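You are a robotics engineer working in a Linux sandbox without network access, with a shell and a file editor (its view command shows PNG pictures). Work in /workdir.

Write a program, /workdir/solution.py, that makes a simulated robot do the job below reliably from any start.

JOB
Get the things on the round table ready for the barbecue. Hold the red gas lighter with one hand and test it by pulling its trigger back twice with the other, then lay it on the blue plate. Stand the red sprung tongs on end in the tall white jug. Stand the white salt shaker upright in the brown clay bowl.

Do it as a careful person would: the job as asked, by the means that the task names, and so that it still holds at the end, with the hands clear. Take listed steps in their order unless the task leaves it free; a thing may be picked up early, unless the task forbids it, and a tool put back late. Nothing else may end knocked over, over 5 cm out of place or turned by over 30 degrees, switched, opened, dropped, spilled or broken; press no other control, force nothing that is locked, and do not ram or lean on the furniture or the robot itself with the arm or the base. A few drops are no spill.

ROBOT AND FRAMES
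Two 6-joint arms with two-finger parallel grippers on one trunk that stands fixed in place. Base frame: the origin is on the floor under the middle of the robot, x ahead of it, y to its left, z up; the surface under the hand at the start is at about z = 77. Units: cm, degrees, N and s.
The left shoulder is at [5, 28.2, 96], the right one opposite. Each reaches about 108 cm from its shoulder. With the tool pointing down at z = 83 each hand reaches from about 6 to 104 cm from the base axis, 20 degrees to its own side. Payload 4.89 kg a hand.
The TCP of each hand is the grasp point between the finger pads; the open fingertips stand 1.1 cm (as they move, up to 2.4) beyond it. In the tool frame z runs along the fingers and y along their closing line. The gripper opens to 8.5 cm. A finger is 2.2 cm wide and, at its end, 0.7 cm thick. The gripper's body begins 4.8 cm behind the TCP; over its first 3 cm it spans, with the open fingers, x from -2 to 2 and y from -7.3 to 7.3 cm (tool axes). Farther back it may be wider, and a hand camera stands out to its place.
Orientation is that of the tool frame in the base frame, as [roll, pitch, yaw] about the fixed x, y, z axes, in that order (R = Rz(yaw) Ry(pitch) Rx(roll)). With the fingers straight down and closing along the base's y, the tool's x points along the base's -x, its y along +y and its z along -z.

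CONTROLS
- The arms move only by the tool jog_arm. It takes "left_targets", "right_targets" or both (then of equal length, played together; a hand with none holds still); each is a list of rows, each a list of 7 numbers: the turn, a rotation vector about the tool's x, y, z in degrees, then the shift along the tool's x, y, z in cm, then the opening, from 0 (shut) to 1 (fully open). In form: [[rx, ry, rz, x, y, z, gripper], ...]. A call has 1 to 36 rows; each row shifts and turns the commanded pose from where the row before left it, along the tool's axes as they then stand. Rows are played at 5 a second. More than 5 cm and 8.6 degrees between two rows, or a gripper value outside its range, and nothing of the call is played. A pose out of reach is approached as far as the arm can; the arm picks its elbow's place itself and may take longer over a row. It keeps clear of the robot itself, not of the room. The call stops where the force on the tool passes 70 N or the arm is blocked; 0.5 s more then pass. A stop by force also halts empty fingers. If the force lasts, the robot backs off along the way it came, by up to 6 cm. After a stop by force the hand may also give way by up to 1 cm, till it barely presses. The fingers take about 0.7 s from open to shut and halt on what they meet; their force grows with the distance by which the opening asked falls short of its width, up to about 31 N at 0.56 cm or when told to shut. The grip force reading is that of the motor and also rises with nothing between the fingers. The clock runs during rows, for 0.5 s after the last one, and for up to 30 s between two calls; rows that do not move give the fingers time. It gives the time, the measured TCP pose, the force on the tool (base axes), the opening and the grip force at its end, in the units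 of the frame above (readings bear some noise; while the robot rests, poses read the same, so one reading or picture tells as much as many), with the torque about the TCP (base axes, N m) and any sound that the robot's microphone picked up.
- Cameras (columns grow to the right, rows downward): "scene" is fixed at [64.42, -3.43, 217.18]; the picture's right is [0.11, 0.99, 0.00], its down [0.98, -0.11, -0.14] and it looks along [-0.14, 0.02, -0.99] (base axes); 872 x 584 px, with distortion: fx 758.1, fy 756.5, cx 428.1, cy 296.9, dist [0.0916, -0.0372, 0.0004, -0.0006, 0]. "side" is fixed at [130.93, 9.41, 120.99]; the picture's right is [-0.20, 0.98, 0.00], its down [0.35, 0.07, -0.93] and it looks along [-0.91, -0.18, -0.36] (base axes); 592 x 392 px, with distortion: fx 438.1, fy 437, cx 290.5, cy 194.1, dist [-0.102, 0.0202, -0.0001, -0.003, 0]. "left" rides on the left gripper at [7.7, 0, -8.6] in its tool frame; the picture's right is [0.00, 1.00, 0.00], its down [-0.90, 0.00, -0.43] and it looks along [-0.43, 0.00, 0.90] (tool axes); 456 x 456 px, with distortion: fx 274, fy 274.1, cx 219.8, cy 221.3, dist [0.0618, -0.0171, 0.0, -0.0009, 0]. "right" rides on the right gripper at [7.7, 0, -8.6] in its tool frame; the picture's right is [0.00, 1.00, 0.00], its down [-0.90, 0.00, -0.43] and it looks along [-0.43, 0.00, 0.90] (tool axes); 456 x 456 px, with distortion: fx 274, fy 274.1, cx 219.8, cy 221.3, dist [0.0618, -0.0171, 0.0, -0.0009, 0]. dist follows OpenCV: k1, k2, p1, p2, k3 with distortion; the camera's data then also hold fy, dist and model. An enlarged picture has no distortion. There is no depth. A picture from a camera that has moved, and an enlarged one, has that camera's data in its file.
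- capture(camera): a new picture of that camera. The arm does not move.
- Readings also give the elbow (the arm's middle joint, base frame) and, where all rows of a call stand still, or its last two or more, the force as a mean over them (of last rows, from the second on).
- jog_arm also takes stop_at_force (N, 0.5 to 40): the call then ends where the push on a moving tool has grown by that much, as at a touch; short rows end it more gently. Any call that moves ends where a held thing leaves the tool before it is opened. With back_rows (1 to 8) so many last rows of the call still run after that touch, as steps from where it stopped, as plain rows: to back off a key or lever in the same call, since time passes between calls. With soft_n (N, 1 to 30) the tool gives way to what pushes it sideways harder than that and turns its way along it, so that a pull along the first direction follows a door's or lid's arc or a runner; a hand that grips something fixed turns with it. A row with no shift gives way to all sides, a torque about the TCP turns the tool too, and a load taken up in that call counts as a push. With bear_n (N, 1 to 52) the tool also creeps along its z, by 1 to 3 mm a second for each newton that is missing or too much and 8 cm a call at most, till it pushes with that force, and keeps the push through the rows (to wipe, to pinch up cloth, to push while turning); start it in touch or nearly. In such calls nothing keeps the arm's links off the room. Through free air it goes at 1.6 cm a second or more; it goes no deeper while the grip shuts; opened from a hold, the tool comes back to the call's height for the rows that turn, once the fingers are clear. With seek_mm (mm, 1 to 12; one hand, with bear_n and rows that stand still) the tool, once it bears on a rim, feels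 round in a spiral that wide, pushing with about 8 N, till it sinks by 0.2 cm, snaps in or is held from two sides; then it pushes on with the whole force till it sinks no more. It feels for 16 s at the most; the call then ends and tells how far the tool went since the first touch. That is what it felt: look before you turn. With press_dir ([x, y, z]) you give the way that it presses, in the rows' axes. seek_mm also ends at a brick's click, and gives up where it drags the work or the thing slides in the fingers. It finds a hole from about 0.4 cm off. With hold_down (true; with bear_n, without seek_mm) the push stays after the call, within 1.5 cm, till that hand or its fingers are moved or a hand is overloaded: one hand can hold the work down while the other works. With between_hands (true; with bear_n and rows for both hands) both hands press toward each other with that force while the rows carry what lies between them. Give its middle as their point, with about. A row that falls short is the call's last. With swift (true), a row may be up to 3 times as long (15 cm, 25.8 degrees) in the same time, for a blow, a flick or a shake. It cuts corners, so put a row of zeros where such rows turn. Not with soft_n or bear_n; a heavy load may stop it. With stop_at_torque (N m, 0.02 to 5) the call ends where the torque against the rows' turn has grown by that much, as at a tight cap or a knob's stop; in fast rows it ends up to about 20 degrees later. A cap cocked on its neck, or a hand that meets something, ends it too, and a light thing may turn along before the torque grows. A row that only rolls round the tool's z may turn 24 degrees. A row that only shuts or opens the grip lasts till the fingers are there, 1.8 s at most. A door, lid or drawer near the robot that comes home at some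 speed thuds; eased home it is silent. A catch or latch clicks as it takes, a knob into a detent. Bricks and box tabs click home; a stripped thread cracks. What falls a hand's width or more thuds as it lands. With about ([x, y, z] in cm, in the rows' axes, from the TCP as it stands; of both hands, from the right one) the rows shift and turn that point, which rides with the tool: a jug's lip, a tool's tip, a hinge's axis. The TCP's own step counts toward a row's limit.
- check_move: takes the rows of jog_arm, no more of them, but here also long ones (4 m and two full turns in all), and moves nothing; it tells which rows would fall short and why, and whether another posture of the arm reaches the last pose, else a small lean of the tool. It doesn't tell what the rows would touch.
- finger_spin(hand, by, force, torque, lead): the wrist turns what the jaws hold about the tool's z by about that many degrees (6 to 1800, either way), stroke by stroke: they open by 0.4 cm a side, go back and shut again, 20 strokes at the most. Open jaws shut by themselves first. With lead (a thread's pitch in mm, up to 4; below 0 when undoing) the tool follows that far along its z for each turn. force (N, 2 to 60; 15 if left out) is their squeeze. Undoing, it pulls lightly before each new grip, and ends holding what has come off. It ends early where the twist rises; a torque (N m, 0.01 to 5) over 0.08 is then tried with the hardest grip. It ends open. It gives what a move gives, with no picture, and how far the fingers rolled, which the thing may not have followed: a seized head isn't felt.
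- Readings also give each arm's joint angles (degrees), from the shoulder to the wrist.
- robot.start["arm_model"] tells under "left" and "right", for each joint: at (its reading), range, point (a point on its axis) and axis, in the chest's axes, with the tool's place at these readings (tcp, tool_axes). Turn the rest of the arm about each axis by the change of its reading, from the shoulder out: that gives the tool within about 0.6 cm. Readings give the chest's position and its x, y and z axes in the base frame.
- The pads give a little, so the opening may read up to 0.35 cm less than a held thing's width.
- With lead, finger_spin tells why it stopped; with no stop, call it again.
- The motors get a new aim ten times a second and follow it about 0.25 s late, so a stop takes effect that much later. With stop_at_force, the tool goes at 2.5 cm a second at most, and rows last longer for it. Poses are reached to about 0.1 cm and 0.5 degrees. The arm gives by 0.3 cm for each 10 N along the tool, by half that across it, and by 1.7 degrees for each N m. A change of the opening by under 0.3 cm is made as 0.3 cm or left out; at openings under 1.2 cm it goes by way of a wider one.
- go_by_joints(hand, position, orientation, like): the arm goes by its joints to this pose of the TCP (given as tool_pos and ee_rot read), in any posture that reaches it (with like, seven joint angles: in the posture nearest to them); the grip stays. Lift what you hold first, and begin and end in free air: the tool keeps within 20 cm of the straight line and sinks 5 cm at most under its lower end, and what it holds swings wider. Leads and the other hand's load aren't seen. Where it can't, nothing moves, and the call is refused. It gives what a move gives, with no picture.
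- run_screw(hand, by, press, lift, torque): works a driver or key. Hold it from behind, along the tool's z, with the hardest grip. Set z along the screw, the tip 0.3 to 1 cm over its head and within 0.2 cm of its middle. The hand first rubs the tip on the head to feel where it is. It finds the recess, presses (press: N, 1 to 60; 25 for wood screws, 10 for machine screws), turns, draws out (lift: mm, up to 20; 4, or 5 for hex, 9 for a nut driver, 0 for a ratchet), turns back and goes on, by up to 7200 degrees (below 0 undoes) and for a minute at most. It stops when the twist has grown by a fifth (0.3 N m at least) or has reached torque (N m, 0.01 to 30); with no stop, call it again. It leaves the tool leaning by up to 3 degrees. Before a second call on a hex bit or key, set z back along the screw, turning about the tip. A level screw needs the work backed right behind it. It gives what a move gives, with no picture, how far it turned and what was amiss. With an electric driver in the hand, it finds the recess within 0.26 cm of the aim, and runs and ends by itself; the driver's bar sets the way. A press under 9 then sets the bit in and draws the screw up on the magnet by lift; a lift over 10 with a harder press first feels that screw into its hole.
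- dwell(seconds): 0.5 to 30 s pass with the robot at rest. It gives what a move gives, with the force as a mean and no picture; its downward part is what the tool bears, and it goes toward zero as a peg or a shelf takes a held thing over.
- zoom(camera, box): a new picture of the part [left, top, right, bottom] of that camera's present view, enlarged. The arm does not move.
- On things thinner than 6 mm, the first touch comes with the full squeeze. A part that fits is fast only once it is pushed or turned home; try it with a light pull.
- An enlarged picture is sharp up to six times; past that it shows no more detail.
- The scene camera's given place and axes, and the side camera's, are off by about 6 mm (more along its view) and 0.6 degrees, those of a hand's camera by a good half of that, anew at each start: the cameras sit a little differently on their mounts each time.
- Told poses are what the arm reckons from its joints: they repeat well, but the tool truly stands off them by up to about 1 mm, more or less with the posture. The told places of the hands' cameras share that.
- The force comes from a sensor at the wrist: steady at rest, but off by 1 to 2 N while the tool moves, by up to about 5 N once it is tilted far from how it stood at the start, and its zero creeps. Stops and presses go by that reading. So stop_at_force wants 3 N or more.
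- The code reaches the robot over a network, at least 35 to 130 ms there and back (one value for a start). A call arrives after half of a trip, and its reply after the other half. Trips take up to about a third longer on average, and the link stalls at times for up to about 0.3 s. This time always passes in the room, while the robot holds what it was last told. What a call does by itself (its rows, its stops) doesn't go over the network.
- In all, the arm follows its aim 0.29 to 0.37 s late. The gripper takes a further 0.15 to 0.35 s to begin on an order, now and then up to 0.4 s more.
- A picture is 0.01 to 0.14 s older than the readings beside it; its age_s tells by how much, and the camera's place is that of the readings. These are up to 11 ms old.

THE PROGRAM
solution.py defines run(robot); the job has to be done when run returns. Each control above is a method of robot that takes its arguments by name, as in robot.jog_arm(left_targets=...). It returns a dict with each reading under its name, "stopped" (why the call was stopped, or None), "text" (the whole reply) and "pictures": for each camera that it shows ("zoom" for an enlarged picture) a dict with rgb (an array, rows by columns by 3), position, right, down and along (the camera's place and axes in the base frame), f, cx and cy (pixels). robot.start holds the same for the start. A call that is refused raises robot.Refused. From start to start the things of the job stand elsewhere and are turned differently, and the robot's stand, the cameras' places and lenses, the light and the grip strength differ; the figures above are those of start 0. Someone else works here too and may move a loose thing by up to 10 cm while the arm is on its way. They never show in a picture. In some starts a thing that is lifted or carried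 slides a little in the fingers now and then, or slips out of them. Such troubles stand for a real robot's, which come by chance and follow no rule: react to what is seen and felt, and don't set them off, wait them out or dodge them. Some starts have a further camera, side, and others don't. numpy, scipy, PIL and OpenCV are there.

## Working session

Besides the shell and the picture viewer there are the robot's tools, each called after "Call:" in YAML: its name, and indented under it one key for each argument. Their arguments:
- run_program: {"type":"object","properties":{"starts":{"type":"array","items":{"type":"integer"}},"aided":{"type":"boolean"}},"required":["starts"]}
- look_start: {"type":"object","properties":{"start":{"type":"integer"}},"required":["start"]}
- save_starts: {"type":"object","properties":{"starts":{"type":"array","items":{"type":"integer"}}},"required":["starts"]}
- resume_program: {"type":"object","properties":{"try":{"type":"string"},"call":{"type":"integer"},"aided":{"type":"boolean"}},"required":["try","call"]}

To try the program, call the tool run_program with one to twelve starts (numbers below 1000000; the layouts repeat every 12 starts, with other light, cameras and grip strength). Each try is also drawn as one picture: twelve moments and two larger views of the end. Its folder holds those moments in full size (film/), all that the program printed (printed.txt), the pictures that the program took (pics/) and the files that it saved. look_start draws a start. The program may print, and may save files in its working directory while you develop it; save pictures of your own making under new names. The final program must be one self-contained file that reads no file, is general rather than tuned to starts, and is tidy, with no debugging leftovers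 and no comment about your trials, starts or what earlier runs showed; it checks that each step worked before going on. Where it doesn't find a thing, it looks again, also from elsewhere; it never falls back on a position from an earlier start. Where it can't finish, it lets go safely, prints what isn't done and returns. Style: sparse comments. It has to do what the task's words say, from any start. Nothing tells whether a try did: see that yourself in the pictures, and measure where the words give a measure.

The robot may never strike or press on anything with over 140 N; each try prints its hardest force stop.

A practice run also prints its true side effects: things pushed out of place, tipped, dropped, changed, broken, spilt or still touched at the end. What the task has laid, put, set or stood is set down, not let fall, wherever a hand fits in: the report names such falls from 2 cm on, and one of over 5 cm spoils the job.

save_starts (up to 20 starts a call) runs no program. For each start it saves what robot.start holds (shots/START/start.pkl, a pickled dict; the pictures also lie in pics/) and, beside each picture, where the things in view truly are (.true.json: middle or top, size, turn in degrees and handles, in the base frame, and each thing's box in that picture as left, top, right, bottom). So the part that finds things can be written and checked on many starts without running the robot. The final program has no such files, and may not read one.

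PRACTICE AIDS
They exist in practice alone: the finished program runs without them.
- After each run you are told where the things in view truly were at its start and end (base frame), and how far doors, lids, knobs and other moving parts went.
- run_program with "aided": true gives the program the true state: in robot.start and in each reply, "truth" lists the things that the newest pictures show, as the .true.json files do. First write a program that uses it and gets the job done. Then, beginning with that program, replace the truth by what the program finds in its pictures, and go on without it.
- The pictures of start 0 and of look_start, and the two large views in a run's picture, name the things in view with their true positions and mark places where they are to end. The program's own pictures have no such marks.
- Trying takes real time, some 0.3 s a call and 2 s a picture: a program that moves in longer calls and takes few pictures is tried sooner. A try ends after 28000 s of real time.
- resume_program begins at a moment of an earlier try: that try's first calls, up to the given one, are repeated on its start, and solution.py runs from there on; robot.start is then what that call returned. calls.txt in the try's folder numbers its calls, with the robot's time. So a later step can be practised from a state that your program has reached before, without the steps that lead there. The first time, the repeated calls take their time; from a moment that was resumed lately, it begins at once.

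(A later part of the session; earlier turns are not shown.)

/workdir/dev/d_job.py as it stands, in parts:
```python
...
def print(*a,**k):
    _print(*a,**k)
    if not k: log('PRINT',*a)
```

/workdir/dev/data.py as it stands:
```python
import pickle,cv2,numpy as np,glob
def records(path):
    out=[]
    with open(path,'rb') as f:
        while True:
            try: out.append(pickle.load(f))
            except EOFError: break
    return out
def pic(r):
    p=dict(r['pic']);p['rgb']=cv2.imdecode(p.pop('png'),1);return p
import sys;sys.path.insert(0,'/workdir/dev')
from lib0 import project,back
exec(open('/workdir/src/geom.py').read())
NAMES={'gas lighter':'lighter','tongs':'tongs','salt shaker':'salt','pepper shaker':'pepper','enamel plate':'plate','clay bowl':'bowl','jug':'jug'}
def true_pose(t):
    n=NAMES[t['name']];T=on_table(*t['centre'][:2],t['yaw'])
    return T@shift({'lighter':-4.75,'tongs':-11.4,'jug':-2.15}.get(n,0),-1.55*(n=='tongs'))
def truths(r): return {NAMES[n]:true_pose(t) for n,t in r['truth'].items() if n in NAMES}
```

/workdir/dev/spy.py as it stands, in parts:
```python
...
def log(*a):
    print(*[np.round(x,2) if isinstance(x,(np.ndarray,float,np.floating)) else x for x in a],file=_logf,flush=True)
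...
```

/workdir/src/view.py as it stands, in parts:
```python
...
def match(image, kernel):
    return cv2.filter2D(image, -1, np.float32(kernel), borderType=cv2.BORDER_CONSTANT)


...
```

```bash
cd /workdir && cat src/view.py src/eyes.py
```

```text
# ---------------------------------------------------------------- pictures

BALL = np.array([p / np.linalg.norm(p) for p in np.array(list(itertools.product((-1, -0.4, 0.4, 1), repeat=3)))
                 if abs(p).max() == 1])


def ramp(values, low, high):
    return np.clip((values - low) / (high - low), 0, 1)


def blur(image, sigma):
    return cv2.GaussianBlur(image, (0, 0), sigma)


def match(image, kernel):
    return cv2.filter2D(image, -1, np.float32(kernel), borderType=cv2.BORDER_CONSTANT)


def grid(centre, half, step, z):
    """Points of a level square; rows run along y and columns along x."""
    ticks = np.arange(-round(half / step), round(half / step) + 1) * step
    x, y = np.meshgrid(centre[0] + ticks, centre[1] + ticks)
    return np.dstack([x, y, np.full_like(x, z)])


def within(points, centre, reach):
    return np.hypot(points[..., 0] - centre[0], points[..., 1] - centre[1]) <= reach


def peaks(score, spacing, count):
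    score = score.copy()
    for _ in range(count):
        i = np.unravel_index(score.argmax(), score.shape)
        yield score[i], i
        cv2.circle(score, i[::-1], int(spacing), 0, -1)


def climb(score, start, steps, rounds=4):
    """Pattern search for the best parameters, halving the steps in each round."""
    x, steps = np.array(start, float), np.array(steps, float)
    best, unit = score(x), np.eye(len(x))
    moves = [*unit, *-unit] + [a * u + b * v for u, v in itertools.combinations(unit, 2) for a in (-1, 1) for b in (-1, 1)]
    for _ in range(rounds):
        for _ in range(30):
            last = best
            for move in moves:
                value = score(x + move * steps)
                if value > best:
                    best, x = value, x + move * steps
            if best == last:
                break
        steps = steps / 2
    return best, x


class View:
    """An undistorted picture with its colour maps; `clear` is 0 where the robot may be in the way."""

    def __init__(self, picture, robot_spheres=(), offset=0.0):
        self.position, self.f = np.add(picture["position"], offset), picture["f"]
        K = np.array([[self.f, 0, picture["cx"]], [0, picture.get("fy") or self.f, picture["cy"]], [0, 0, 1]])
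        axes = np.array([picture[key] for key in ("right", "down", "along")], float)
        self.matrix = K @ np.column_stack([axes, -axes @ self.position])
        rgb = np.asarray(picture["rgb"], np.float32)
        self.shape = rgb.shape[:2]
        self.clear = np.ones(self.shape, np.float32)
        if picture.get("dist") is not None:
            rgb, self.clear = (cv2.undistort(i, K, np.array(picture["dist"], float)) for i in (rgb, self.clear))
            self.clear = np.float32(self.clear > 0.99)
        for *centre, radius in robot_spheres:
            if (centre - self.position) @ axes[2] > radius + 0.5:
                self.paint(self.clear, centre + 1.1 * radius * BALL, 0)
        r, g, b = cv2.split(rgb)
        self.white, self.green = rgb.min(axis=2), g
        self.grey = np.log(rgb.mean(axis=2) + 15)
        self.red = (r - g - 1.5 * np.maximum(g - b - 0.05 * r, 0)) / np.minimum(18 + 1.5 * g, 50)
        self.tints = {
            "table": ramp(r - g, 2, 8) * ramp(g, 90, 60),
            "plate": ramp((b - r) / (b + 30), 0.08, 0.25),
            "bowl": ramp(r - b, 28, 42) * ramp(g - b, 2, 8) * ramp((r - g) / (abs(r - b) + 1), 0.45, 0.6),
            "jug": ramp(self.white, 40, 80) * ramp((g - r) / (g + 30), -0.06, -0.01) * ramp(g - b, -20, -10),
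            "wood": ramp((g - b) / (g + 20), 0.15, 0.3),
            "pale": ramp(self.white, 50, 80) * ramp((g - r) / (g + 30), -0.07, -0.02),
        }

    def pixels(self, points):
        p = np.asarray(points) @ self.matrix[:, :3].T + self.matrix[:, 3]
        return np.where(p[..., 2:] > 0.5, p[..., :2] / np.maximum(p[..., 2:], 0.5), -1e4)

    def paint(self, image, points, value, origin=(0, 0)):
        """Fill the outline of a convex body."""
        uv = self.pixels(points)
        uv = uv[abs(uv).max(axis=1) < 5000]
        if len(uv) > 2:
            cv2.fillConvexPoly(image, cv2.convexHull(np.int32((uv - origin) * 16)), value, cv2.LINE_AA, 4)

    def sample(self, image, points):
        uv = np.float32(self.pixels(points))
        return cv2.remap(image, uv.reshape(-1, *uv.shape[-2:]), None, cv2.INTER_LINEAR).reshape(uv.shape[:-1])

    def scale(self, point):
        """Pixels to a centimetre."""
        return self.f / np.linalg.norm(point - self.position)

    def tilt(self, points):
        """Angle between straight down and the line of sight."""
        sight = self.position - points
        return np.degrees(np.arccos(sight[..., 2] / np.linalg.norm(sight, axis=-1)))


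def mount_error(view, tool):
    """How far a hand's camera sits off its told place, judged by the grey edges of the fully open pads."""
    rim = [(4.4, z, 1, 0) for z in np.linspace(-2.45, 0.9, 8)] + \
          [(4.95, z, -1, 0) for z in np.linspace(-2.45, -0.3, 8)] + \
          [(y, -2.65, 0, 1) for y in np.linspace(4.5, 4.85, 8)]
    rim = np.array([(1.1, s * y, z, 0, s * dy, dz) for s in (-1, 1) for y, z, dy, dz in rim])

    def contrast(offsets, width):
        points = rim[:, :3] - np.reshape(offsets, (-1, 1, 3))
        inner, outer = (view.sample(view.grey, apply(tool, points + s * width * rim[:, 3:])) for s in (1, -1))
        edges = np.tanh(2 * (inner - outer)).reshape(len(points), 6, 8).mean(axis=2)
        return np.sort(edges, axis=1) @ [2, 2, 1, 1, 1, 1] / 8

    coarse = np.array(list(itertools.product(np.linspace(-1.2, 1.2, 21), repeat=3)))
    return climb(lambda offset: contrast(offset, 0.06)[0], coarse[contrast(coarse, 0.12).argmax()], [0.08] * 3)


# ---------------------------------------------------------------- finding round things

def roundness(view, points, radius):
    """How far the edges about each point of a level grid run along a circle of this radius."""
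    step = points[0, 1, 0] - points[0, 0, 0]
    clear = cv2.erode(view.sample(view.clear, points), np.ones((5, 5)))
    grey = blur(view.sample(view.grey, points), 1.0)
    slope = cv2.Sobel(grey, -1, 1, 0) + 1j * cv2.Sobel(grey, -1, 0, 1)
    edges = clear * slope ** 2 / (abs(slope) ** 2 + 0.3 ** 2)
    offsets = grid((0, 0), radius + 4 * step, step, 0) @ (1, 1j, 0)
    circle = np.exp(-0.5 * ((abs(offsets) - radius) / (1.1 * step)) ** 2)
    circle /= circle.sum()
    along = circle * np.exp(2j * np.angle(offsets))
    agreement = match(edges.real, along.real) + match(edges.imag, along.imag)
    return np.maximum(agreement, 0) / np.maximum(match(clear, circle), 0.6)


def find_rim(view, name, centre, reach):
    """Score and pose of the table, plate, bowl or jug: a level circle filled with its tint."""
    radius = RADIUS[name]
    step = max(radius / 50, 0.15)
    points = grid(centre, reach + radius + 1, step, TABLE + HEIGHT[name])
    clear = view.sample(view.clear, points)
    inside = abs(abs(grid((0, 0), radius, step, 0) @ (1, 1j, 0)) / radius - 0.83) < 0.14
    inside = inside / inside.sum()
    filled = match(view.sample(view.tints[name], points) * clear, inside) / np.maximum(match(clear, inside), 0.6)
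    score, i = next(peaks(roundness(view, points, radius) * filled * within(points, centre, reach), 0, 1))
    return score, on_table(*points[i][:2])


def with_handle(views, jug):
    """The jug's pose, turned to where a bright bar stands out from it."""
    bar = np.array([(x, y, JUG_HEIGHT - 2.3) for y in (0, -1.7, 1.7) for x in np.linspace(6, 8.6, 6)])
    poses = [on_table(*jug[:2, 3], yaw) for yaw in range(0, 360, 4)]
    points, score = np.array([apply(T, bar) for T in poses]), 0
    for view in views:
        middle, left, right = np.split(view.sample(view.grey, points), 3, axis=1)
        ridge = np.tanh(2 * (middle - np.maximum(left, right))) * ramp(view.sample(view.white, points)[:, :6], 50, 90)
        score = score + np.maximum(ridge.mean(axis=1), 0) * view.sample(view.clear, points).min(axis=1)
    return poses[np.argmax(score)]


def fit_shaker(view, foot, reach=0.3):
    """Score, pose and name of the upright shaker near `foot`: a flat top, a metal cone, a dark band, a tapered body."""
    T, cap = shift(*foot) @ turn("z", bearing(view.position - foot)), foot + (0, 0, 7)
    offsets = grid((0, 0), reach, 0.06, 0).reshape(-1, 1, 3)
    around, front, back, flanks = np.arange(0, 360, 22.5), np.arange(-60, 61, 20), np.arange(80, 281, 20), (-90, 90)
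    w = max(0.13, 0.9 / view.scale(cap))

    def shade(radius, height, angles, image=view.grey):
        a = np.radians(angles)
        return view.sample(image, offsets + apply(T, np.column_stack([radius * np.cos(a), radius * np.sin(a), height + 0 * a])))

    def edge(inner, outer, angles):
        return np.tanh(2.5 * (shade(*inner, angles) - shade(*outer, angles)))

    cone = (1.58 - w, 6.9 + w)
    band = edge(cone, (1.58, 6.48), front).mean(axis=1)
    outline = abs(edge((0.78 - w, 7.72), (0.78 + w, 7.72 - w), around)).mean(axis=1)
    outline += abs(edge(cone, (1.58 + w, 6.9), back)).mean(axis=1)
    for radius, z in ((1.85, 1), (1.8, 2.5), (1.72, 4), (1.62, 5.5)):
        outline += abs(edge((radius - 0.35, z), (radius + 0.3, z), flanks)).mean(axis=1) / 4
    i = np.argmax(outline + band)
    metal = ramp(shade(0.4, 7.72, around, view.white)[i].mean(), 50, 90) * ramp(shade(*cone, around, view.red)[i].mean(), 0.6, 0.3)
    score = outline[i] / 2 * np.sqrt(max(band[i], 0 if view.tilt(cap) > 14 else 0.6)) * metal
    body = np.median([shade(1.7, z, front)[i] for z in (3, 4, 5)])
    name = "salt" if body > max(np.median(shade(*cone, front)[i]) - 0.85, 4.0) else "pepper"
    return score * shade(1.58, 6.48, front, view.clear)[i].mean(), shift(*foot + offsets[i, 0]), name


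def find_shakers(view, centre, reach, floor=0.0):
    points = grid(centre, reach + 2, 0.11, TABLE + floor + 6.9)
    top = cv2.dilate(roundness(view, points + (0, 0, 0.82), 0.75), np.ones((3, 3)))
    caps = np.sqrt(roundness(view, points, 1.57) * top) * within(points, centre, reach)
    for round_cap, i in peaks(caps, 9, 25):
        score, T, name = fit_shaker(view, points[i] - (0, 0, 6.9))
        yield round_cap * score, T, name


def find_clutter(views, table, known):
    """Posts for other things, low wooden or tall pale ones; unlike glare, they show in one place from all sides."""
    posts = []
    for tint, level, height, share in (("wood", 5, 6, 0.5), ("pale", 4, 12.5, 0.7)):
        points = grid(table, RADIUS["table"], 0.5, TABLE + level)
        votes = seen = 0
        for view in views:
            clear = (view.sample(view.clear, points) > 0.99) & (view.tilt(points) < 65)
            tinted = cv2.morphologyEx(view.sample(view.tints[tint], points), cv2.MORPH_CLOSE, np.ones((7, 7)))
            votes, seen = votes + tinted * clear, seen + clear
        solid = within(points, table, RADIUS["table"] - 5) & (votes > share * seen + 0.4)
        for x, y, _, radius in known:
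            solid &= ~within(points, (x, y), radius + 2)
        solid = cv2.morphologyEx(np.uint8(solid), cv2.MORPH_OPEN, np.ones((7, 7)))
        posts += [(x, y, TABLE + height, 2.0) for x, y, _ in points[::3, ::3][solid[::3, ::3] > 0]]
    return np.reshape(posts, (-1, 4))


# ---------------------------------------------------------------- finding red things

def box(x, y, z):
    return list(itertools.product(x, y, z))


def disc(x, radius, z):
    return np.array([(x + px, py, pz) for px, py, *_ in ring(radius, 0, 0, 12) for pz in z])


def tongs_parts(spread):
    def arm(side, outline):
        return np.array([(x, side * np.interp(x, (-1.5, TONGS_LENGTH), (0.62, spread)) + t, 1.5 + s * z)
                         for x, z in outline for s in (-1, 1) for t in (-0.22, 0.22)])
    sleeve, paddle = [(0.4, 0.9), (14.4, 0.9)], [(19.4, 0.5), (21.8, 1.45), (23.4, 1.4), (TONGS_LENGTH, 0.5)]
    hinge = [disc(-1.55, 0.8, (2.4, 2.8)), disc(-1.55, 0.8, (0, 0.4)), disc(-2.85, 0.8, (1.15, 1.45))]
    return [arm(side, outline) for side in (-1, 1) for outline in (sleeve, paddle)] + hinge


RED_PARTS = {
    "lighter": [np.array(box((-4.5, 4.5), (-1.0, 1.0), (0.25, 1.95)) + box((-4.2, 4.2), (-1.3, 1.3), (0.25, 1.95))
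                         + box((-4.2, 4.2), (-1.0, 1.0), (0, 2.2)))],
    "tongs": tongs_parts(3.45),
    "shut tongs": tongs_parts(0.25),
}
BUTTON = disc(TRIGGER[0], 0.65, (2.2, TRIGGER[2] - 0.05))


class Outline:
    """Compares the red parts of a thing, at poses near T, with what is red in a view."""

    def __init__(self, view, model, T):
        self.view, self.model = view, model
        points = apply(T, np.vstack(RED_PARTS[model]))
        uv = view.pixels((points[:, None] + 4 * BALL[::5]).reshape(-1, 3))
        low = np.clip(uv.min(axis=0), 0, np.subtract(view.shape[::-1], 2)).astype(int)
        high = np.clip(uv.max(axis=0), low + 2, view.shape[::-1]).astype(int)
        self.origin, window = low, (slice(low[1], high[1]), slice(low[0], high[0]))
        self.red = ramp(view.red[window], 0.75, 1.25)
        self.weight = np.maximum(view.clear[window], self.red)
        self.evidence = (2 * self.red - 1) * self.weight

    def mask(self, T):
        mask = np.zeros(self.red.shape, np.uint8)
        for part in RED_PARTS[self.model]:
            self.view.paint(mask, apply(T, part), 255, self.origin)
        if self.model == "lighter" and apply(inverse(T), self.view.position)[2] > 2.2:
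            self.view.paint(mask, apply(T, BUTTON), 0, self.origin)
        return mask / np.float32(255)

    def gain(self, T):
        return float(np.vdot(self.mask(T), self.evidence))

    def overlap(self, T):
        """Shared area over joint area, in and closely round the outline."""
        mask = self.mask(T)
        size = 2 * int(np.clip(0.8 * self.view.scale(T[:3, 3]), 2, 15)) + 1
        around = cv2.dilate(mask, np.ones((size, size))) * self.weight
        joint = (np.maximum(mask, self.red) * around).sum()
        return float((np.minimum(mask, self.red) * around).sum() / max(joint, 0.4 * mask.sum(), 20))


def fit_red(views, model, pose_at, steps):
    """Overlap and pose of the best fit among the poses pose_at(*parameters), sought from zero on."""
    start = np.zeros(len(steps))
    outlines = [Outline(view, model, pose_at(*start)) for view in views]
    T = pose_at(*climb(lambda x: sum(outline.gain(pose_at(*x)) for outline in outlines), start, steps)[1])
    return min(outline.overlap(T) for outline in outlines), T


def fit_lying(view, model, T):
    middle = shift(*apply(T, np.vstack(RED_PARTS[model]).mean(axis=0)))
    return fit_red([view], model, lambda x, y, a: middle @ shift(x, y) @ turn("z", a) @ inverse(middle) @ T, (0.4, 0.4, 3))


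def fit_held(views, model, T, tool):
    """Overlap and pose of a held thing that may have slid or swivelled between the pads."""
    pads = tool @ shift(z=1.0)

    def fit(guess):
        return fit_red(views, model, lambda x, z, a: pads @ shift(x, 0, z) @ turn("y", guess + a) @ inverse(pads) @ T,
                       (0.4, 0.4, 4))
    return max(map(fit, range(-72, 73, 12)), key=lambda found: found[0] - apart(found[1], T)[1] / 2000)


def find_red(view, model, centre, reach, rest):
    """Overlap and pose of the lighter or the tongs near the centre; `rest` is how it lies on the table."""
    step = 0.3
    parts = [apply(rest, part) for part in RED_PARTS[model]]
    low, high = np.vstack(parts).min(axis=0), np.vstack(parts).max(axis=0)
    middle, half = (low + high) / 2, int((high - low)[0] / 2 / step) + 8
    points = grid(centre, reach + half * step, step, TABLE + middle[2] + 0.5)
    red = blur(ramp(view.sample(view.red, points), 0.6, 1.5), 1.0)
    best, angle = np.zeros(red.shape), np.zeros(red.shape)
    for yaw in range(0, 360, 5 if model == "tongs" else 10):
        mask = np.zeros((2 * half + 1,) * 2, np.float32)
        for part in parts:
            uv = apply(turn("z", yaw), part - middle)[:, :2] / step + half
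            cv2.fillConvexPoly(mask, cv2.convexHull(np.int32(uv * 16)), 1, cv2.LINE_8, 4)
        flank = cv2.dilate(mask, np.ones((11, 11))) - cv2.dilate(mask, np.ones((5, 5)))
        score = match(red, mask / mask.sum() - flank / flank.sum())
        angle[score > best] = yaw
        best = np.maximum(best, score)
    fits = [fit_lying(view, model, on_table(*points[i][:2], angle[i] + flip) @ shift(*-middle[:2]) @ rest)
            for score, i in peaks(best * within(points, centre, reach), 4 / step, 3) if score > 0.2
            for flip in (0, 180)]
    return max(fits, key=lambda fit: fit[0], default=(0.0, None))


# ---------------------------------------------------------------- looking

SURE = {"plate": 0.25, "bowl": 0.35, "jug": 0.35, "lighter": 0.65, "tongs": 0.5, "salt": 0.33, "pepper": 0.33}
MIDDLE = {"plate": (0, 0, 2), "bowl": (0, 0, 6), "jug": (0, 0, 16), "lighter": (0, 0, 2), "tongs": (11, 0, 1.5),
          "salt": (0, 0, 5)}
SIGHT = shift(7.7, 0, -8.6) @ turn("y", -20)


class Eyes(Body):
    """Keeps track of where the things are."""

    def __init__(self, robot):
        super().__init__(robot)
        self.mounts = dict.fromkeys(HANDS, (0.5, np.zeros(3)))
        self.table = np.array([80.0, 0.0])
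        self.clutter = np.array([(*self.table, TABLE + JUG_HEIGHT, 70)])

    def view(self, camera):
        picture, offset = self.robot.capture(camera=camera)["pictures"][camera], 0.0
        if camera in HANDS:
            tool = self.pose(camera)
            if self.mounts[camera][0] < 0.85 and self.opening(camera) > FULL_OPEN - 0.1:
                self.mounts[camera] = max(self.mounts[camera], mount_error(View(picture), tool), key=lambda m: m[0])
            offset = tool[:3, :3] @ self.mounts[camera][1]
        return View(picture, np.vstack([self.spheres(hand, load=False) for hand in HANDS]), offset)

    def make_room(self, hand):
        if OTHER[hand] not in self.loads:
            self.park(OTHER[hand])

    def vantages(self, hand, target, tilt, distance, bearings=None, skip=(), other=None):
        """Tool poses from which the camera sees the target, the best first; `tilt` is from straight down."""
        arm, room = self.arms[hand], self.gauge(hand, other=other)
        here, posts = arm.joints(self.pose(hand)), self.posts(skip)
        other = self.spheres(OTHER[hand], load=False)
        if bearings is None:
            bearings = [(bearing(target - arm.base) + off, abs(off) / 100) for off in (0, -35, 35, -70, 70)]
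        options = []
        for (yaw, cost), more, far, ahead in itertools.product(bearings, (0, -12, 12, 24), (1, 1.25, 1.6), (False, True)):
            eye = shift(*target) @ turn("z", yaw) @ pointing(tilt + more, ahead) @ shift(z=-distance * far)
            q = arm.joints(eye @ inverse(SIGHT))
            if q is not None:
                travel = 0 if here is None else abs(q - here).max() / 400
                options.append((cost + abs(more) / 30 + 2 * (far - 1) + travel, len(options), eye))
        chosen = []
        for _, _, eye in sorted(options):
            line = np.array(chain(eye[:3, 3], target + 7 * -eye[:3, 2], 1.5, 12))
            if all(np.linalg.norm(eye[:3, 3] - place) > 14 for place in chosen) and room(eye @ inverse(SIGHT)) > 2 \
                    and post_gap(line, posts) > 0 and sphere_gap(line[:-1], other) > 0:
                chosen.append(eye[:3, 3])
                yield eye @ inverse(SIGHT)

    def views_of(self, hand, target, tilt, distance, count, **options):
        """Views of the target from up to so many sides, taken one by one."""
        for T in itertools.islice(self.vantages(hand, target, tilt, distance, **options), count + 2):
            path = self.route(hand, T)
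            if path is not None:
                self.follow(hand, path)
                yield self.view(hand)
                count -= 1
                if not count:
                    return

    def overviews(self):
        """Views that together cover the table, taken one by one."""
        free = [hand for hand in HANDS if hand not in self.loads]
        for hand in free:
            self.park(hand)
        yield self.view("scene")
        for hand in free:
            for x, y, tilt in ((-15, 22, 15), (18, 24, 40), (20, -8, 35)):
                self.make_room(hand)
                aim = np.array([*self.table + (x, -y * self.arms[hand].mirror[1]), TABLE])
                yield from self.views_of(hand, aim, tilt, 52, 1, skip=list(self.things))

    def spot(self, view, name, centre, reach):
        """Score and pose of the thing in a view; the pose is None unless it is sure."""
        if name in RADIUS:
            score, T = find_rim(view, name, centre, reach)
        elif name in RED_PARTS:
            score, T = find_red(view, name, centre, reach, np.eye(4))
            if T is not None and "plate" in self.things and within(T[:3, 3], self.things["plate"][:3, 3], 8):
                score, T = fit_lying(view, name, shift(z=PLATE_FLOOR) @ T)
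        else:
            vessels = [(self.things[n][:3, 3], RADIUS[n] + 1) for n in RADIUS if n in self.things]
            found = [(score, T) for score, T, kind in find_shakers(view, centre, reach)
                     if kind == name and not any(within(T[:3, 3], *vessel) for vessel in vessels)]
            score, T = max(found, key=lambda f: f[0], default=(0.0, None))
        if score < SURE[name] or not within(T[:3, 3], self.table, RADIUS["table"] + 3):
            return score, None
        return score, with_handle([view], T) if name == "jug" else T

    def notice(self, name, T):
        """Take a new pose of a thing on trust; the jug's handle is hard to see, so it stays unless the jug has moved."""
        if name == "jug" and name in self.things and apart(T, self.things[name])[0] < 2.5:
            T[:3, :3] = self.things[name][:3, :3]
        self.things[name] = T

    def survey(self):
        """Find the table and all that is on it."""
        views = []
        for hand in HANDS:
            self.view(hand)
            self.park(hand)
        for view in self.overviews():
            views.append(view)
            if len(views) == 1:
                self.table = find_rim(view, "table", self.table, 45)[1][:2, 3]
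        for name in SURE:
            found = [self.spot(view, name, self.table, RADIUS["table"]) for view in views]
            found = [(score * (1 if i else 0.7), T) for i, (score, T) in enumerate(found) if T is not None]

            def support(candidate):
                return candidate[0] + sum(score for score, T in found if apart(T, candidate[1])[0] < 3.5)
            if found:
                self.things[name] = max(found, key=support)[1]
        if "jug" in self.things:
            self.things["jug"] = with_handle(views, self.things["jug"])
        self.clutter = find_clutter(views, self.table, self.posts())

    def nearest_hands(self, name):
        return sorted((hand for hand in HANDS if hand not in self.loads),
                      key=lambda hand: np.linalg.norm(self.things[name][:3, 3] - self.arms[hand].base))

    def close_look(self, name, hand=None):
        middle = apply(self.things[name], MIDDLE[name])
        hand = hand or self.nearest_hands(name)[0]
        self.make_room(hand)
        for view in self.views_of(hand, middle, 33 if name == "salt" else 12, 28 if name == "jug" else 35, 2, skip=[name]):
            T = self.spot(view, name, middle, 13)[1]
            if T is not None:
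                self.notice(name, T)
                return True
        return False

    def locate(self, name, hand=None):
        """Fix a thing's pose by a close look, searching the table if it isn't where it was."""
        if name in self.things and self.close_look(name, hand):
            return
        self.things.pop(name, None)
        for view in self.overviews():
            T = self.spot(view, name, self.table, RADIUS["table"])[1]
            if T is not None:
                self.things[name] = T
                if self.close_look(name):
                    return
                del self.things[name]
        raise Setback(f"the {name} is nowhere to be seen")
```

```bash
cd /workdir && ls dev runs && cat dev/build.py dev/spy.py dev/d_job.py dev/mc.py dev/ld.py
```

```text
dev:
__pycache__
a.png
aided1.py
b.png
build.py
d_job.py
d_press.py
d_survey.py
data.py
ld.py
lib0.py
m0.png
m1.png
m2.png
mc.py
mo.py
mont.py
rect.py
shk.npy
shk.py
shk2.py
shk3.py
shk4.py
shk5.py
shk6.py
spy.py
t1.py
tr.py
vis.py

runs:
002_start0
003_start0
004_start0
005_start0
006_start0
007_start0
008_start1
008_start10
008_start11
008_start12
008_start2
008_start3
008_start4
008_start5
008_start6
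008_start7
008_start8
008_start9
009_start0
009_start1
009_start10
009_start11
009_start2
009_start3
009_start4
009_start5
009_start6
009_start7
009_start8
009_start9
010_start0
010_start1
011_start0
011_start1
012_start0
013_start0
014_start10
014_start11
014_start2
014_start3
014_start4
014_start5
014_start6
014_start7
014_start8
014_start9
015_start20
015_start21
015_start22
015_start23
015_start24
015_start25
015_start26
015_start27
015_start28
015_start29
015_start30
015_start31
import sys
parts=['geom','body','view','eyes','job']
code=''.join(open(f'/workdir/src/{p}.py').read() for p in parts if __import__('os').path.exists(f'/workdir/src/{p}.py'))
if len(sys.argv)>1: code+=open('/workdir/dev/spy.py').read()+open(f'/workdir/dev/{sys.argv[1]}.py').read()
compile(code,'solution.py','exec');open('/workdir/solution.py','w').write(code);print(code.count('\n'),'lines')


import pickle as _pk, time as _tm
_NAMES={'gas lighter':'lighter','tongs':'tongs','salt shaker':'salt','pepper shaker':'pepper','enamel plate':'plate','clay bowl':'bowl','jug':'jug'}
_logf=open('log.txt','w')
def log(*a):
    print(*[np.round(x,2) if isinstance(x,(np.ndarray,float,np.floating)) else x for x in a],file=_logf,flush=True)
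def _true_pose(t):
    n=_NAMES[t['name']];T=on_table(*t['centre'][:2],t['yaw'])
    return T@shift({'lighter':-4.75,'tongs':-11.4,'jug':-2.15}.get(n,0),-1.55*(n=='tongs'))
class Spy:
    def __init__(s,robot):
        s.r=robot;s.start=robot.start;s.Refused=robot.Refused;s.truth={};s.n=0;s.body=None;s.note(robot.start,'start')
    def note(s,r,what):
        for t in r.get('truth') or []:
            if 'centre' in t:
                n=t['name'];old=s.truth.get(n)
                held={l[0]:(h,l[1]) for h,l in s.body.loads.items()} if s.body else {}
                if old and _NAMES.get(n) not in held and n not in('lighter trigger','tea sachet') and np.linalg.norm(np.subtract(old['centre'],t['centre']))>0.3:
                    log('   ** MOVED',n,old['centre'],old['yaw'],'->',t['centre'],t['yaw'],t['tilt'],'call',s.n,what)
                s.truth[n]=t
                if _NAMES.get(n) in held and 'left_tool_pos' in r:
                    h,g=held[_NAMES[n]]
                    T=shift(*r[h+'_tool_pos']);T[:3,:3]=Rotation.from_euler('xyz',r[h+'_ee_rot'],degrees=True).as_matrix();O=T@inverse(g)
                    log('   held',n,apply(inverse(O),t['centre']),'tilt',t['tilt'],'believed',np.degrees(np.arccos(np.clip(O[2,2],-1,1))).round(),'z',t['foot_top_z'],'open',r[h+'_opening'],r[h+'_gripper_force'],'t',r['time_s'],'call',s.n)
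        if r.get('heard'): log('   heard',r['heard'],'call',s.n,s.truth.get('lighter trigger',{}).get('now'))
        if r.get('stopped'): log('   stopped:',r['stopped'][:70],'call',s.n)
    def __getattr__(s,k):
        f=getattr(s.r,k)
        def g(**kw):
            r=f(**kw);s.n+=1;s.note(r,k)
            if k in('capture','zoom'):
                c=dict(list(r['pictures'].values())[0]);c['png']=cv2.imencode('.png',c.pop('rgb'))[1]
                b=s.body;rec=dict(kind=k,camera=kw['camera'],pic=c,truth={n:dict(t) for n,t in s.truth.items()},seen=[t['name'] for t in r.get('truth') or []],call=s.n,
                    now={a:v for a,v in b.now.items() if a not in('pictures','truth','text')},loads=dict(b.loads),things=dict(b.things),mounts=dict(b.mounts),clutter=b.clutter,table=b.table)
                with open('data.pkl','ab') as fh: _pk.dump(rec,fh)
            return r
        return g
    def errors(s,names=None):
        o=[]
        for n,t in s.truth.items():
            m=_NAMES.get(n)
            if m and (names is None or m in names):
                if m not in s.body.things: o.append(f'{m} MISSING');continue
                D=inverse(_true_pose(t))@s.body.things[m];o.append(f'{m} {D[0,3]:.1f} {D[1,3]:.1f}'+(f' {heading(D):.0f}' if m in('lighter','tongs','jug') else ''))
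        return ' | '.join(o)
def _trace(cls,name,after=None):
    f=getattr(cls,name)
    def g(self,*a,**k):
        args=[x for x in a if isinstance(x,(str,int,float))];t0=_tm.process_time()
        try: r=f(self,*a,**k)
        except Setback as e: log(name,args,'SETBACK',e,'call',self.robot.n);raise
        log(name,args,after(self,a,r) if after else '','call',self.robot.n,'t',self.now['time_s'],'cpu',round(_tm.process_time()-t0,1));return r
    setattr(cls,name,g)
def _lean(g): return round(float(np.degrees(np.arccos(np.clip(-g[2,2],-1,1)))))
_trace(Job,'plan',lambda s,a,r:(r[0],_lean(r[1]),'ahead' if r[1][2,0]>0 else 'behind'))
_trace(Job,'station',lambda s,a,r:r[:3,3].round())
_trace(Job,'still_there',lambda s,a,r:(r,s.robot.errors([a[1]])))
_trace(Job,'refit',lambda s,a,r:(r,_lean(s.loads[a[0]][1]),s.loads[a[0]][1][:3,3].round(2)))
_trace(Job,'vessel_stays',lambda s,a,r:(r,s.robot.errors([a[1]])))
_trace(Job,'lined_up',lambda s,a,r:r)
_trace(Job,'lower',lambda s,a,r:(round(r,2),s.now[a[0]+'_force']))
_trace(Job,'in_place',lambda s,a,r:r)
for _m in ('pick','test','place','put_aside','regroup','release'): _trace(Job,_m)
def _wrap(name,fmt):
    f=globals()[name]
    def g(*a,**k):
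        r=f(*a,**k);log('  ',name,fmt(a,r));return r
    globals()[name]=g
_wrap('fit_held',lambda a,r:(a[1],round(r[0],2),np.round(apart(r[1],a[2]),1)))
_bs=Job.best_seat
def _best_seat(s,hand,name,grasp,seats,start):
    r=_bs(s,hand,name,grasp,seats,start)
    if hand in s.loads: log('   seat',np.round(r[:2],2),None if r[2] is None else s.arms[hand].joints(r[2]@grasp).round())
    return r
Job.best_seat=_best_seat
_ji=Job.__init__
def _init(s,robot):
    spy=Spy(robot);_ji(s,spy);spy.body=s
Job.__init__=_init
_print=print
def print(*a,**k):
    _print(*a,**k)
    if not k: log('PRINT',*a)
exec(open('/workdir/dev/ld.py').read())
import time,io,contextlib
LAY={}
for n in range(12):
    R=records(f'/workdir/runs/014_start{n}/data.pkl' if n>1 else f'/workdir/runs/011_start{n}/data.pkl');r=[x for x in R if x['things']][0];LAY[n]=(r['things'],r['clutter'],r['table'])
class Kin:
    Refused=RuntimeError
    def __init__(s,n):
        s.start={k:v for k,v in Fake(n).start.items() if k!='pictures'};s.now=dict(s.start);s.job=None;s.rows=0
    def jog_arm(s,**kw):
        j=s.job;hand='left' if 'left_targets' in kw else 'right';T=j.pose(hand);now=dict(s.now,stopped=None,heard='click' if kw.get('back_rows') else None)
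        for row in kw[hand+'_targets']:
            D=shift(*row[3:6]);D[:3,:3]=Rotation.from_rotvec(row[:3],degrees=True).as_matrix();N=T@D;q=j.arms[hand].joints(N);s.rows+=1
            if q is not None and Arm.slack(q)>-1: T=N
        now[hand+'_tool_pos']=T[:3,3];now[hand+'_ee_rot']=Rotation.from_matrix(T[:3,:3]).as_euler('xyz',degrees=True);now[hand+'_joint angles']=np.insert(j.arms[hand].joints(T),2,0)
        o=row[6]*8.5
        if o==0:
            for name,w in (('lighter',2.6),('tongs',1.35),('salt',3.75)):
                if (hand in j.loads and j.loads[hand][0]==name) or (name==j.current and not j.loads and T[2,3]<TABLE+8): o=w
        now[hand+'_opening']=o;s.now=now;return now
class Sim(Job):
    def view(s,c): return None
    def spot(s,v,name,c,r): return 1,s.things.get(name,s.last.get(name)).copy()
    def still_there(s,h,n): return True
    def refit(s,*a): return True
    def lower(s,hand,goal): s.slide(hand,goal);return 0
    def locate(s,name,hand=None):
        s.last=dict(s.things);Job.locate(s,name,hand)
    def in_place(s,name):
        vessel=VESSEL[name];hand=s.nearest_hands(vessel)[0];s.make_room(hand)
        return any(True for _ in s.views_of(hand,apply(s.things[vessel],MIDDLE[vessel]),25,38,3,skip=[name,vessel,'standing tongs']))
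def layout(seed):
    rng=np.random.default_rng(seed);n=seed%12;things,clutter,table=LAY[n];things={k:T.copy() for k,T in things.items()};note=[]
    for name in rng.choice(['lighter','tongs','salt','plate','bowl','jug'],2,replace=False):
        for _ in range(50):
            a=rng.uniform(0,360);d=rng.uniform(4,10);spin=rng.uniform(-180,180) if rng.random()<.3 else rng.uniform(-20,20)
            m=shift(*apply(things[name],MIDDLE[name]))
            T=shift(d*np.cos(np.radians(a)),d*np.sin(np.radians(a)))@m@turn('z',0 if name=='salt' else spin)@inverse(m)@things[name]
            me=posts_of(name,T);oth=np.vstack([clutter]+[posts_of(k,P) for k,P in things.items() if k!=name])
            gap=(np.hypot(me[:,None,0]-oth[:,0],me[:,None,1]-oth[:,1])-me[:,None,3]-oth[:,3]).min()
            inside=any(within(me,things[k][:3,3],RADIUS[k]).any() for k in('plate','bowl','jug') if k!=name)
            if gap>2 and not inside and within(me,table,54).all() and not(name=='salt' and min(np.hypot(T[0,3]-6,T[1,3]-y) for y in(42,-42))>107): things[name]=T;note.append(str(name));break
    return n,things,clutter,table,note
def one(seed):
    n,things,clutter,table,note=layout(seed);k=Kin(n);j=Sim(k);k.job=j;j.current=None;j.last={}
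    for h in HANDS: j.park(h)
    j.things,j.clutter,j.table=things,clutter,table;res=[];buf=io.StringIO();t=time.time()
    with contextlib.redirect_stdout(buf):
        for name in VESSEL: j.current=name;res.append(j.bring(name))
        j.regroup()
    return j,f"{seed} lay {n} {note} {'OK' if all(res) else 'FAIL '+str(res)} rows {k.rows} cpu {time.time()-t:.0f} "+buf.getvalue().replace('\n',' ').replace('Setback: ','')
if __name__=='__main__':
    for seed in range(int(sys.argv[1]),int(sys.argv[2])):
        try: print(one(seed)[1],flush=True)
        except Exception as e:
            import traceback;print(seed,'CRASH',traceback.format_exc()[-600:],flush=True)
import sys;sys.path.insert(0,'/workdir/dev')
from data import *
for f in ('body','view','eyes','job'): exec(open(f'/workdir/src/{f}.py').read())
np.set_printoptions(linewidth=200,suppress=True,precision=2)
class Fake:
    Refused=RuntimeError
    def __init__(s,n): s.start=pickle.load(open(f'/workdir/shots/{n if n<20 else n%12}/start.pkl','rb'))
_j={}
def state(r,n):
    if n not in _j: _j[n]=Job(Fake(n))
    j=_j[n];j.now=r['now'];j.loads=dict(r['loads']);j.things=dict(r['things']);j.mounts=dict(r['mounts']);j.clutter=r['clutter'];j.table=r['table'];return j
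def view_of(r,n):
    j=state(r,n);j.robot.capture=lambda camera:{'pictures':{camera:pic(r)}}
    return j.view(r['camera'])
def show(ims,cols,out='/workdir/dev/a.png'):
    ims=[np.uint8(np.clip(i if i.ndim==3 else np.dstack([i]*3),0,255)) for i in ims]
    while len(ims)%cols: ims.append(ims[0]*0)
    cv2.imwrite(out,np.vstack([np.hstack(ims[i:i+cols]) for i in range(0,len(ims),cols)]))
def undist(r):
    p=pic(r);K=np.array([[p['f'],0,p['cx']],[0,p['fy'],p['cy']],[0,0,1]]);return cv2.undistort(p['rgb'],K,np.array(p['dist']))[...,::-1].copy()
def at_call(run,call): return [r for r in records(f'/workdir/runs/{run}/data.pkl') if r['call']==call][0]
```

View /workdir/start0/pics/000_side.png

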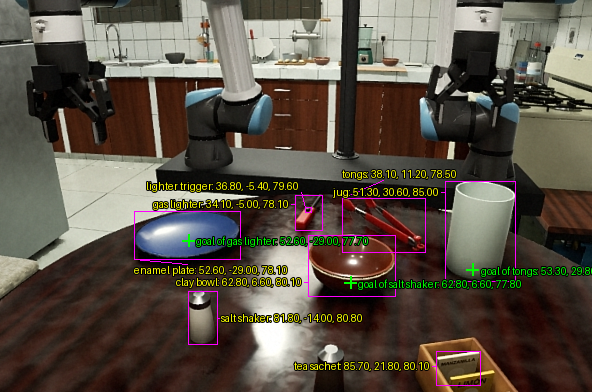

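```bash
cd /workdir && ls runs/015_start27 runs/015_start27/film && grep -v "^spot" runs/015_start27/log.txt | sed 's/np.float64//g; s/array//g' | sed -n '/plan \[.salt/,$p' | cut -c1-190 | head -70
```

```text
runs/015_start27:
calls.txt
data.pkl
film
film.png
log.txt
pics
printed.txt
solution.py

runs/015_start27/film:
00_0s.png
01_17s.png
02_71s.png
03_94s.png
04_125s.png
05_163s.png
06_220s.png
07_275s.png
08_335s.png
09_408s.png
10_478s.png
11_546s.png
plan ['salt'] ('left', 30, 'ahead') call 100 t 217.5 cpu 0.4
plan ['salt'] ('left', 30, 'ahead') call 102 t 220.3 cpu 0.4
still_there ['left', 'salt'] (True, 'salt 0.2 0.2') call 105 t 227.8 cpu 0.1
still_there ['left', 'salt'] (True, 'salt 0.2 0.2') call 107 t 229.0 cpu 0.1
   ** MOVED salt shaker [101.7, 57.3, 80.8] 80.0 -> [101.8, 57.6, 80.9] 80.0 0 call 110 jog_arm
   held salt shaker [ 0.23 -0.    0.73] tilt 0 believed 0.0 z [77.9, 85.6] open 3.8 39.4 t 235.6 call 111
pick ['salt']  call 111 t 235.6 cpu 1.6
   seat [1.25 1.43] [-10.  46.  81. 138.  62. 113.]
   held salt shaker [0.13 0.06 0.67] tilt 1 believed 0.0 z [82.4, 90.1] open 3.8 38.5 t 239.2 call 112
   held salt shaker [0.17 0.03 0.69] tilt 1 believed 0.0 z [82.4, 90.1] open 3.8 38.4 t 243.4 call 113
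vessel_stays ['bowl'] (True, 'bowl -0.3 0.2') call 114 t 243.4 cpu 0.0
lined_up ['left'] True call 114 t 243.4 cpu 0.2
   held salt shaker [0.16 0.07 0.65] tilt 1 believed 0.0 z [82.2, 90.0] open 3.8 38.7 t 244.5 call 115
   held salt shaker [0.11 0.06 0.69] tilt 1 believed 0.0 z [77.5, 85.2] open 3.77 38.6 t 247.5 call 116
   stopped: stopped in row 12 (left hand): the force on the tool changed by as muc call 116
   held salt shaker [0.16 0.07 0.69] tilt 1 believed 0.0 z [77.5, 85.2] open 3.77 39.0 t 248.7 call 117
   stopped: stopped in row 4 (left hand): the force on the tool changed by as much call 117
lower ['left'] ((3.21), [-0.8, -0.4, 1.3]) call 117 t 248.7 cpu 0.0
   held salt shaker [0.16 0.06 0.67] tilt 1 believed 0.0 z [82.2, 90.0] open 3.77 38.4 t 250.3 call 118
   seat [1.4  1.43] [-10.  46.  81. 138.  62. 113.]
   held salt shaker [0.17 0.05 0.66] tilt 1 believed 0.0 z [82.2, 90.0] open 3.77 38.6 t 251.3 call 119
vessel_stays ['bowl'] (True, 'bowl -0.3 0.2') call 120 t 251.3 cpu 0.1
lined_up ['left'] True call 120 t 251.3 cpu 0.2
   held salt shaker [0.14 0.05 0.68] tilt 1 believed 0.0 z [82.3, 90.0] open 3.77 38.8 t 252.4 call 121
   held salt shaker [0.12 0.02 0.69] tilt 0 believed 0.0 z [77.5, 85.2] open 3.77 38.9 t 255.6 call 122
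   stopped: stopped in row 13 (left hand): the force on the tool changed by as muc call 122
   held salt shaker [0.12 0.02 0.69] tilt 0 believed 0.0 z [77.5, 85.2] open 3.77 38.6 t 256.9 call 123
   stopped: stopped in row 4 (left hand): the force on the tool changed by as much call 123
lower ['left'] ((3.21), [0.4, -0.7, 1.1]) call 123 t 256.9 cpu 0.0
   held salt shaker [0.11 0.1  0.63] tilt 1 believed 0.0 z [82.2, 90.0] open 3.77 38.5 t 258.5 call 124
   seat [1.4  1.43] [-10.  46.  81. 138.  62. 113.]
   held salt shaker [0.1  0.14 0.59] tilt 1 believed 0.0 z [82.3, 90.0] open 3.77 39.1 t 259.6 call 125
vessel_stays ['bowl'] (True, 'bowl -0.3 0.2') call 126 t 259.6 cpu 0.1
lined_up ['left'] True call 126 t 259.6 cpu 0.2
   held salt shaker [0.09 0.03 0.63] tilt 0 believed 0.0 z [82.2, 90.0] open 3.77 38.2 t 260.7 call 127
   held salt shaker [0.08 0.06 0.69] tilt 0 believed 0.0 z [77.5, 85.2] open 3.77 38.8 t 263.7 call 128
   stopped: stopped in row 12 (left hand): the force on the tool changed by as muc call 128
   held salt shaker [0.09 0.03 0.68] tilt 0 believed 0.0 z [77.5, 85.2] open 3.77 39.0 t 265.0 call 129
   stopped: stopped in row 4 (left hand): the force on the tool changed by as much call 129
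lower ['left'] ((3.22), [-0.3, -1.0, 0.8]) call 129 t 265.0 cpu 0.0
   held salt shaker [0.14 0.08 0.62] tilt 0 believed 0.0 z [82.3, 90.0] open 3.77 38.6 t 266.5 call 130
   seat [1.4  1.43] [-10.  46.  81. 138.  62. 113.]
   held salt shaker [0.14 0.05 0.65] tilt 0 believed 0.0 z [82.2, 90.0] open 3.77 38.9 t 267.6 call 131
vessel_stays ['bowl'] (True, 'bowl -0.3 0.2') call 132 t 267.6 cpu 0.0
lined_up ['left'] True call 132 t 267.6 cpu 0.2
   held salt shaker [0.14 0.05 0.68] tilt 0 believed 0.0 z [82.3, 90.0] open 3.77 38.4 t 268.6 call 133
   held salt shaker [0.12 0.04 0.7 ] tilt 0 believed 0.0 z [77.5, 85.2] open 3.77 38.4 t 271.8 call 134
   stopped: stopped in row 13 (left hand): the force on the tool changed by as muc call 134
   held salt shaker [0.13 0.04 0.7 ] tilt 0 believed 0.0 z [77.5, 85.2] open 3.77 38.8 t 273.1 call 135
   stopped: stopped in row 4 (left hand): the force on the tool changed by as much call 135
lower ['left'] ((3.2), [0.2, -1.0, 1.4]) call 135 t 273.1 cpu 0.0
   held salt shaker [0.11 0.11 0.61] tilt 0 believed 0.0 z [82.3, 90.0] open 3.77 38.5 t 274.6 call 136
   seat [1.4  1.43] [-10.  46.  81. 138.  62. 113.]
   held salt shaker [0.12 0.1  0.6 ] tilt 0 believed 0.0 z [82.3, 90.0] open 3.77 39.1 t 275.7 call 137
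vessel_stays ['bowl'] (True, 'bowl -0.3 0.2') call 138 t 275.7 cpu 0.1
lined_up ['left'] True call 138 t 275.7 cpu 0.2
   held salt shaker [0.12 0.09 0.68] tilt 0 believed 0.0 z [82.3, 90.1] open 3.77 39.2 t 276.8 call 139
   held salt shaker [0.11 0.08 0.68] tilt 0 believed 0.0 z [77.5, 85.2] open 3.77 38.8 t 279.9 call 140
   stopped: stopped in row 13 (left hand): the force on the tool changed by as muc call 140
   held salt shaker [0.11 0.08 0.68] tilt 0 believed 0.0 z [77.5, 85.2] open 3.77 39.0 t 281.2 call 141
   stopped: stopped in row 3 (left hand): the force on the tool changed by as much call 141
lower ['left'] ((3.22), [0.0, -0.1, 0.9]) call 141 t 281.2 cpu 0.0
   held salt shaker [0.08 0.01 0.65] tilt 1 believed 0.0 z [82.2, 90.0] open 3.77 39.0 t 282.7 call 142
   seat [1.4  1.43] [-10.  46.  81. 138.  62. 113.]
   held salt shaker [0.07 0.01 0.64] tilt 1 believed 0.0 z [82.2, 90.0] open 3.77 38.7 t 283.8 call 143
vessel_stays ['bowl'] (True, 'bowl -0.3 0.2') call 144 t 283.8 cpu 0.1
lined_up ['left'] True call 144 t 283.8 cpu 0.2
   held salt shaker [0.06 0.05 0.69] tilt 0 believed 0.0 z [82.3, 90.0] open 3.77 38.6 t 284.9 call 145
   held salt shaker [0.09 0.09 0.71] tilt 0 believed 0.0 z [77.5, 85.2] open 3.77 38.6 t 288.0 call 146
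   stopped: stopped in row 13 (left hand): the force on the tool changed by as muc call 146
```

```bash
cd /workdir && grep -v "^spot" runs/015_start30/log.txt | sed 's/np.float64//g; s/array//g' | sed -n '/plan \[.tongs/,$p' | cut -c1-200 | head -24; echo; sed -n '1,3p;108,113p' runs/015_start27/calls.txt | cut -c1-200; cat > dev/slides.py <<'E'
import re,glob,sys,numpy as np
for f in sorted(glob.glob('/workdir/runs/%s/log.txt'%sys.argv[1])):
    last={};out=[]
    for l in open(f):
        m=re.match(r'\s+held (.*?) \[(.*?)\] tilt (\d+) believed ([\d.]+) z \[(.*?),.*call (\d+)',l)
        if l.startswith(('pick','refit')) and not m: pass
        if l.startswith('refit'): last={}
        if m:
            n=m[1];p=np.array(m[2].split(),float);d=float(m[3])-float(m[4])
            ref=last.get(n)
            if ref is None and n=='salt shaker': ref=(np.array([0,0,3.85]),0)
            if ref is not None and (np.linalg.norm(p-ref[0])>0.55 or abs(d-ref[1])>4): out.append(f"{n[:7]} {np.round(p-ref[0],1)} dt{d-ref[1]:.0f} z{m[5]} c{m[6]}")
            last[n]=(p,d)
        if 'SETBACK' in l and 'slipped' in l and l.startswith(('pick','place','test')): out.append('SLIP '+l.strip()[:90])
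    if out: print(f.split('/')[3],'; '.join(out))
E
python3 dev/slides.py '01[145]_*'
```

```text
plan ['tongs'] ('left', 5, 'ahead') call 83 t 174.5 cpu 0.2
plan ['tongs'] ('left', 15, 'behind') call 85 t 176.8 cpu 0.2
still_there ['left', 'tongs'] (True, 'tongs 0.4 -0.1 0') call 88 t 183.6 cpu 0.1
still_there ['left', 'tongs'] (True, 'tongs 0.3 -0.1 0') call 90 t 185.2 cpu 0.1
   ** MOVED tongs [42.5, 20.2, 78.5] 95.0 -> [44.2, 20.3, 78.5] 87.0 0 call 93 jog_arm
   held tongs [ 10.45   1.34 -15.93] tilt 0 believed 0.0 z [77.0, 80.0] open 0.0 28.8 t 194.4 call 94
   heard thud call 94 -0.0
   stopped: stopped in row 12 (left hand): the held thing left the tool; the comma call 94
pick ['tongs'] SETBACK the tongs slipped out of the left hand call 94
PRINT Setback: the tongs slipped out of the left hand.
regroup []  call 98 t 202.3 cpu 0.1
plan ['tongs'] ('left', 5, 'ahead') call 104 t 212.0 cpu 0.2
still_there ['left', 'tongs'] (True, 'tongs 0.3 0.0 1') call 107 t 217.0 cpu 0.1
still_there ['left', 'tongs'] (True, 'tongs 0.3 -0.0 1') call 109 t 218.4 cpu 0.1
   ** MOVED tongs [42.8, 19.5, 78.5] 94.0 -> [44.4, 19.6, 78.5] 87.0 0 call 112 jog_arm
   held tongs [11.06 -0.21  1.5 ] tilt 0 believed 0.0 z [110.2, 113.2] open 1.27 33.6 t 231.1 call 113
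pick ['tongs']  call 113 t 231.1 cpu 3.0
   seat [-0.25  0.32] [  -2.   30.   99.   71.   25. -150.]
   held tongs [11.18 -0.24  1.43] tilt 82 believed 82.0 z [95.7, 123.1] open 1.27 34.1 t 234.5 call 114
   held tongs [11.14 -0.24  1.41] tilt 82 believed 82.0 z [95.7, 123.1] open 1.27 34.2 t 237.9 call 115
vessel_stays ['jug'] (True, 'jug -0.1 0.3 3') call 116 t 237.9 cpu 0.0
   fit_held ('shut tongs', 0.71, ([0.3, 0.5]))
refit ['left', 'shut tongs'] (True, 6, ([ 7.33, -0.01,  2.81])) call 116 t 237.9 cpu 0.7
lined_up ['left'] True call 116 t 237.9 cpu 0.8

1 0.1 s capture
2 3.5 s jog_arm
3 3.5 s capture
108 230.1 s jog_arm
109 232.8 s jog_arm
110 234.3 s jog_arm
111 235.6 s jog_arm
112 239.2 s jog_arm
113 243.4 s jog_arm
011_start1 gas lig [ 0.1 -0.1 -0. ] dt6 z82.1 c51; tongs [-0.2  0.  -0.5] dt4 z77.3 c85
014_start10 salt sh [ 0.   0.  -0.6] dt1 z85.0 c122
014_start5 gas lig [0.  0.  0.1] dt5 z82.2 c51
014_start9 gas lig [ 0.1 -0.  -0.1] dt5 z82.2 c50
015_start22 gas lig [ 0. -0.  0.] dt6 z82.2 c51
015_start23 tongs [ 0.2 -0.1 -0.7] dt4 z79.2 c87
015_start25 gas lig [ 0.  -0.1 -0.6] dt4 z81.7 c50; tongs [ 0.1  0.  -0. ] dt-16 z95.5 c93
015_start27 salt sh [ 0.2 -0.  -3.1] dt0 z77.9 c111
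015_start28 tongs [-0.4  0.3 -0.1] dt0 z95.9 c80
015_start30 SLIP pick ['tongs'] SETBACK the tongs slipped out of the left hand call 94; tongs [ 0.6 -1.6 17.4] dt0 z110.2 c113
```

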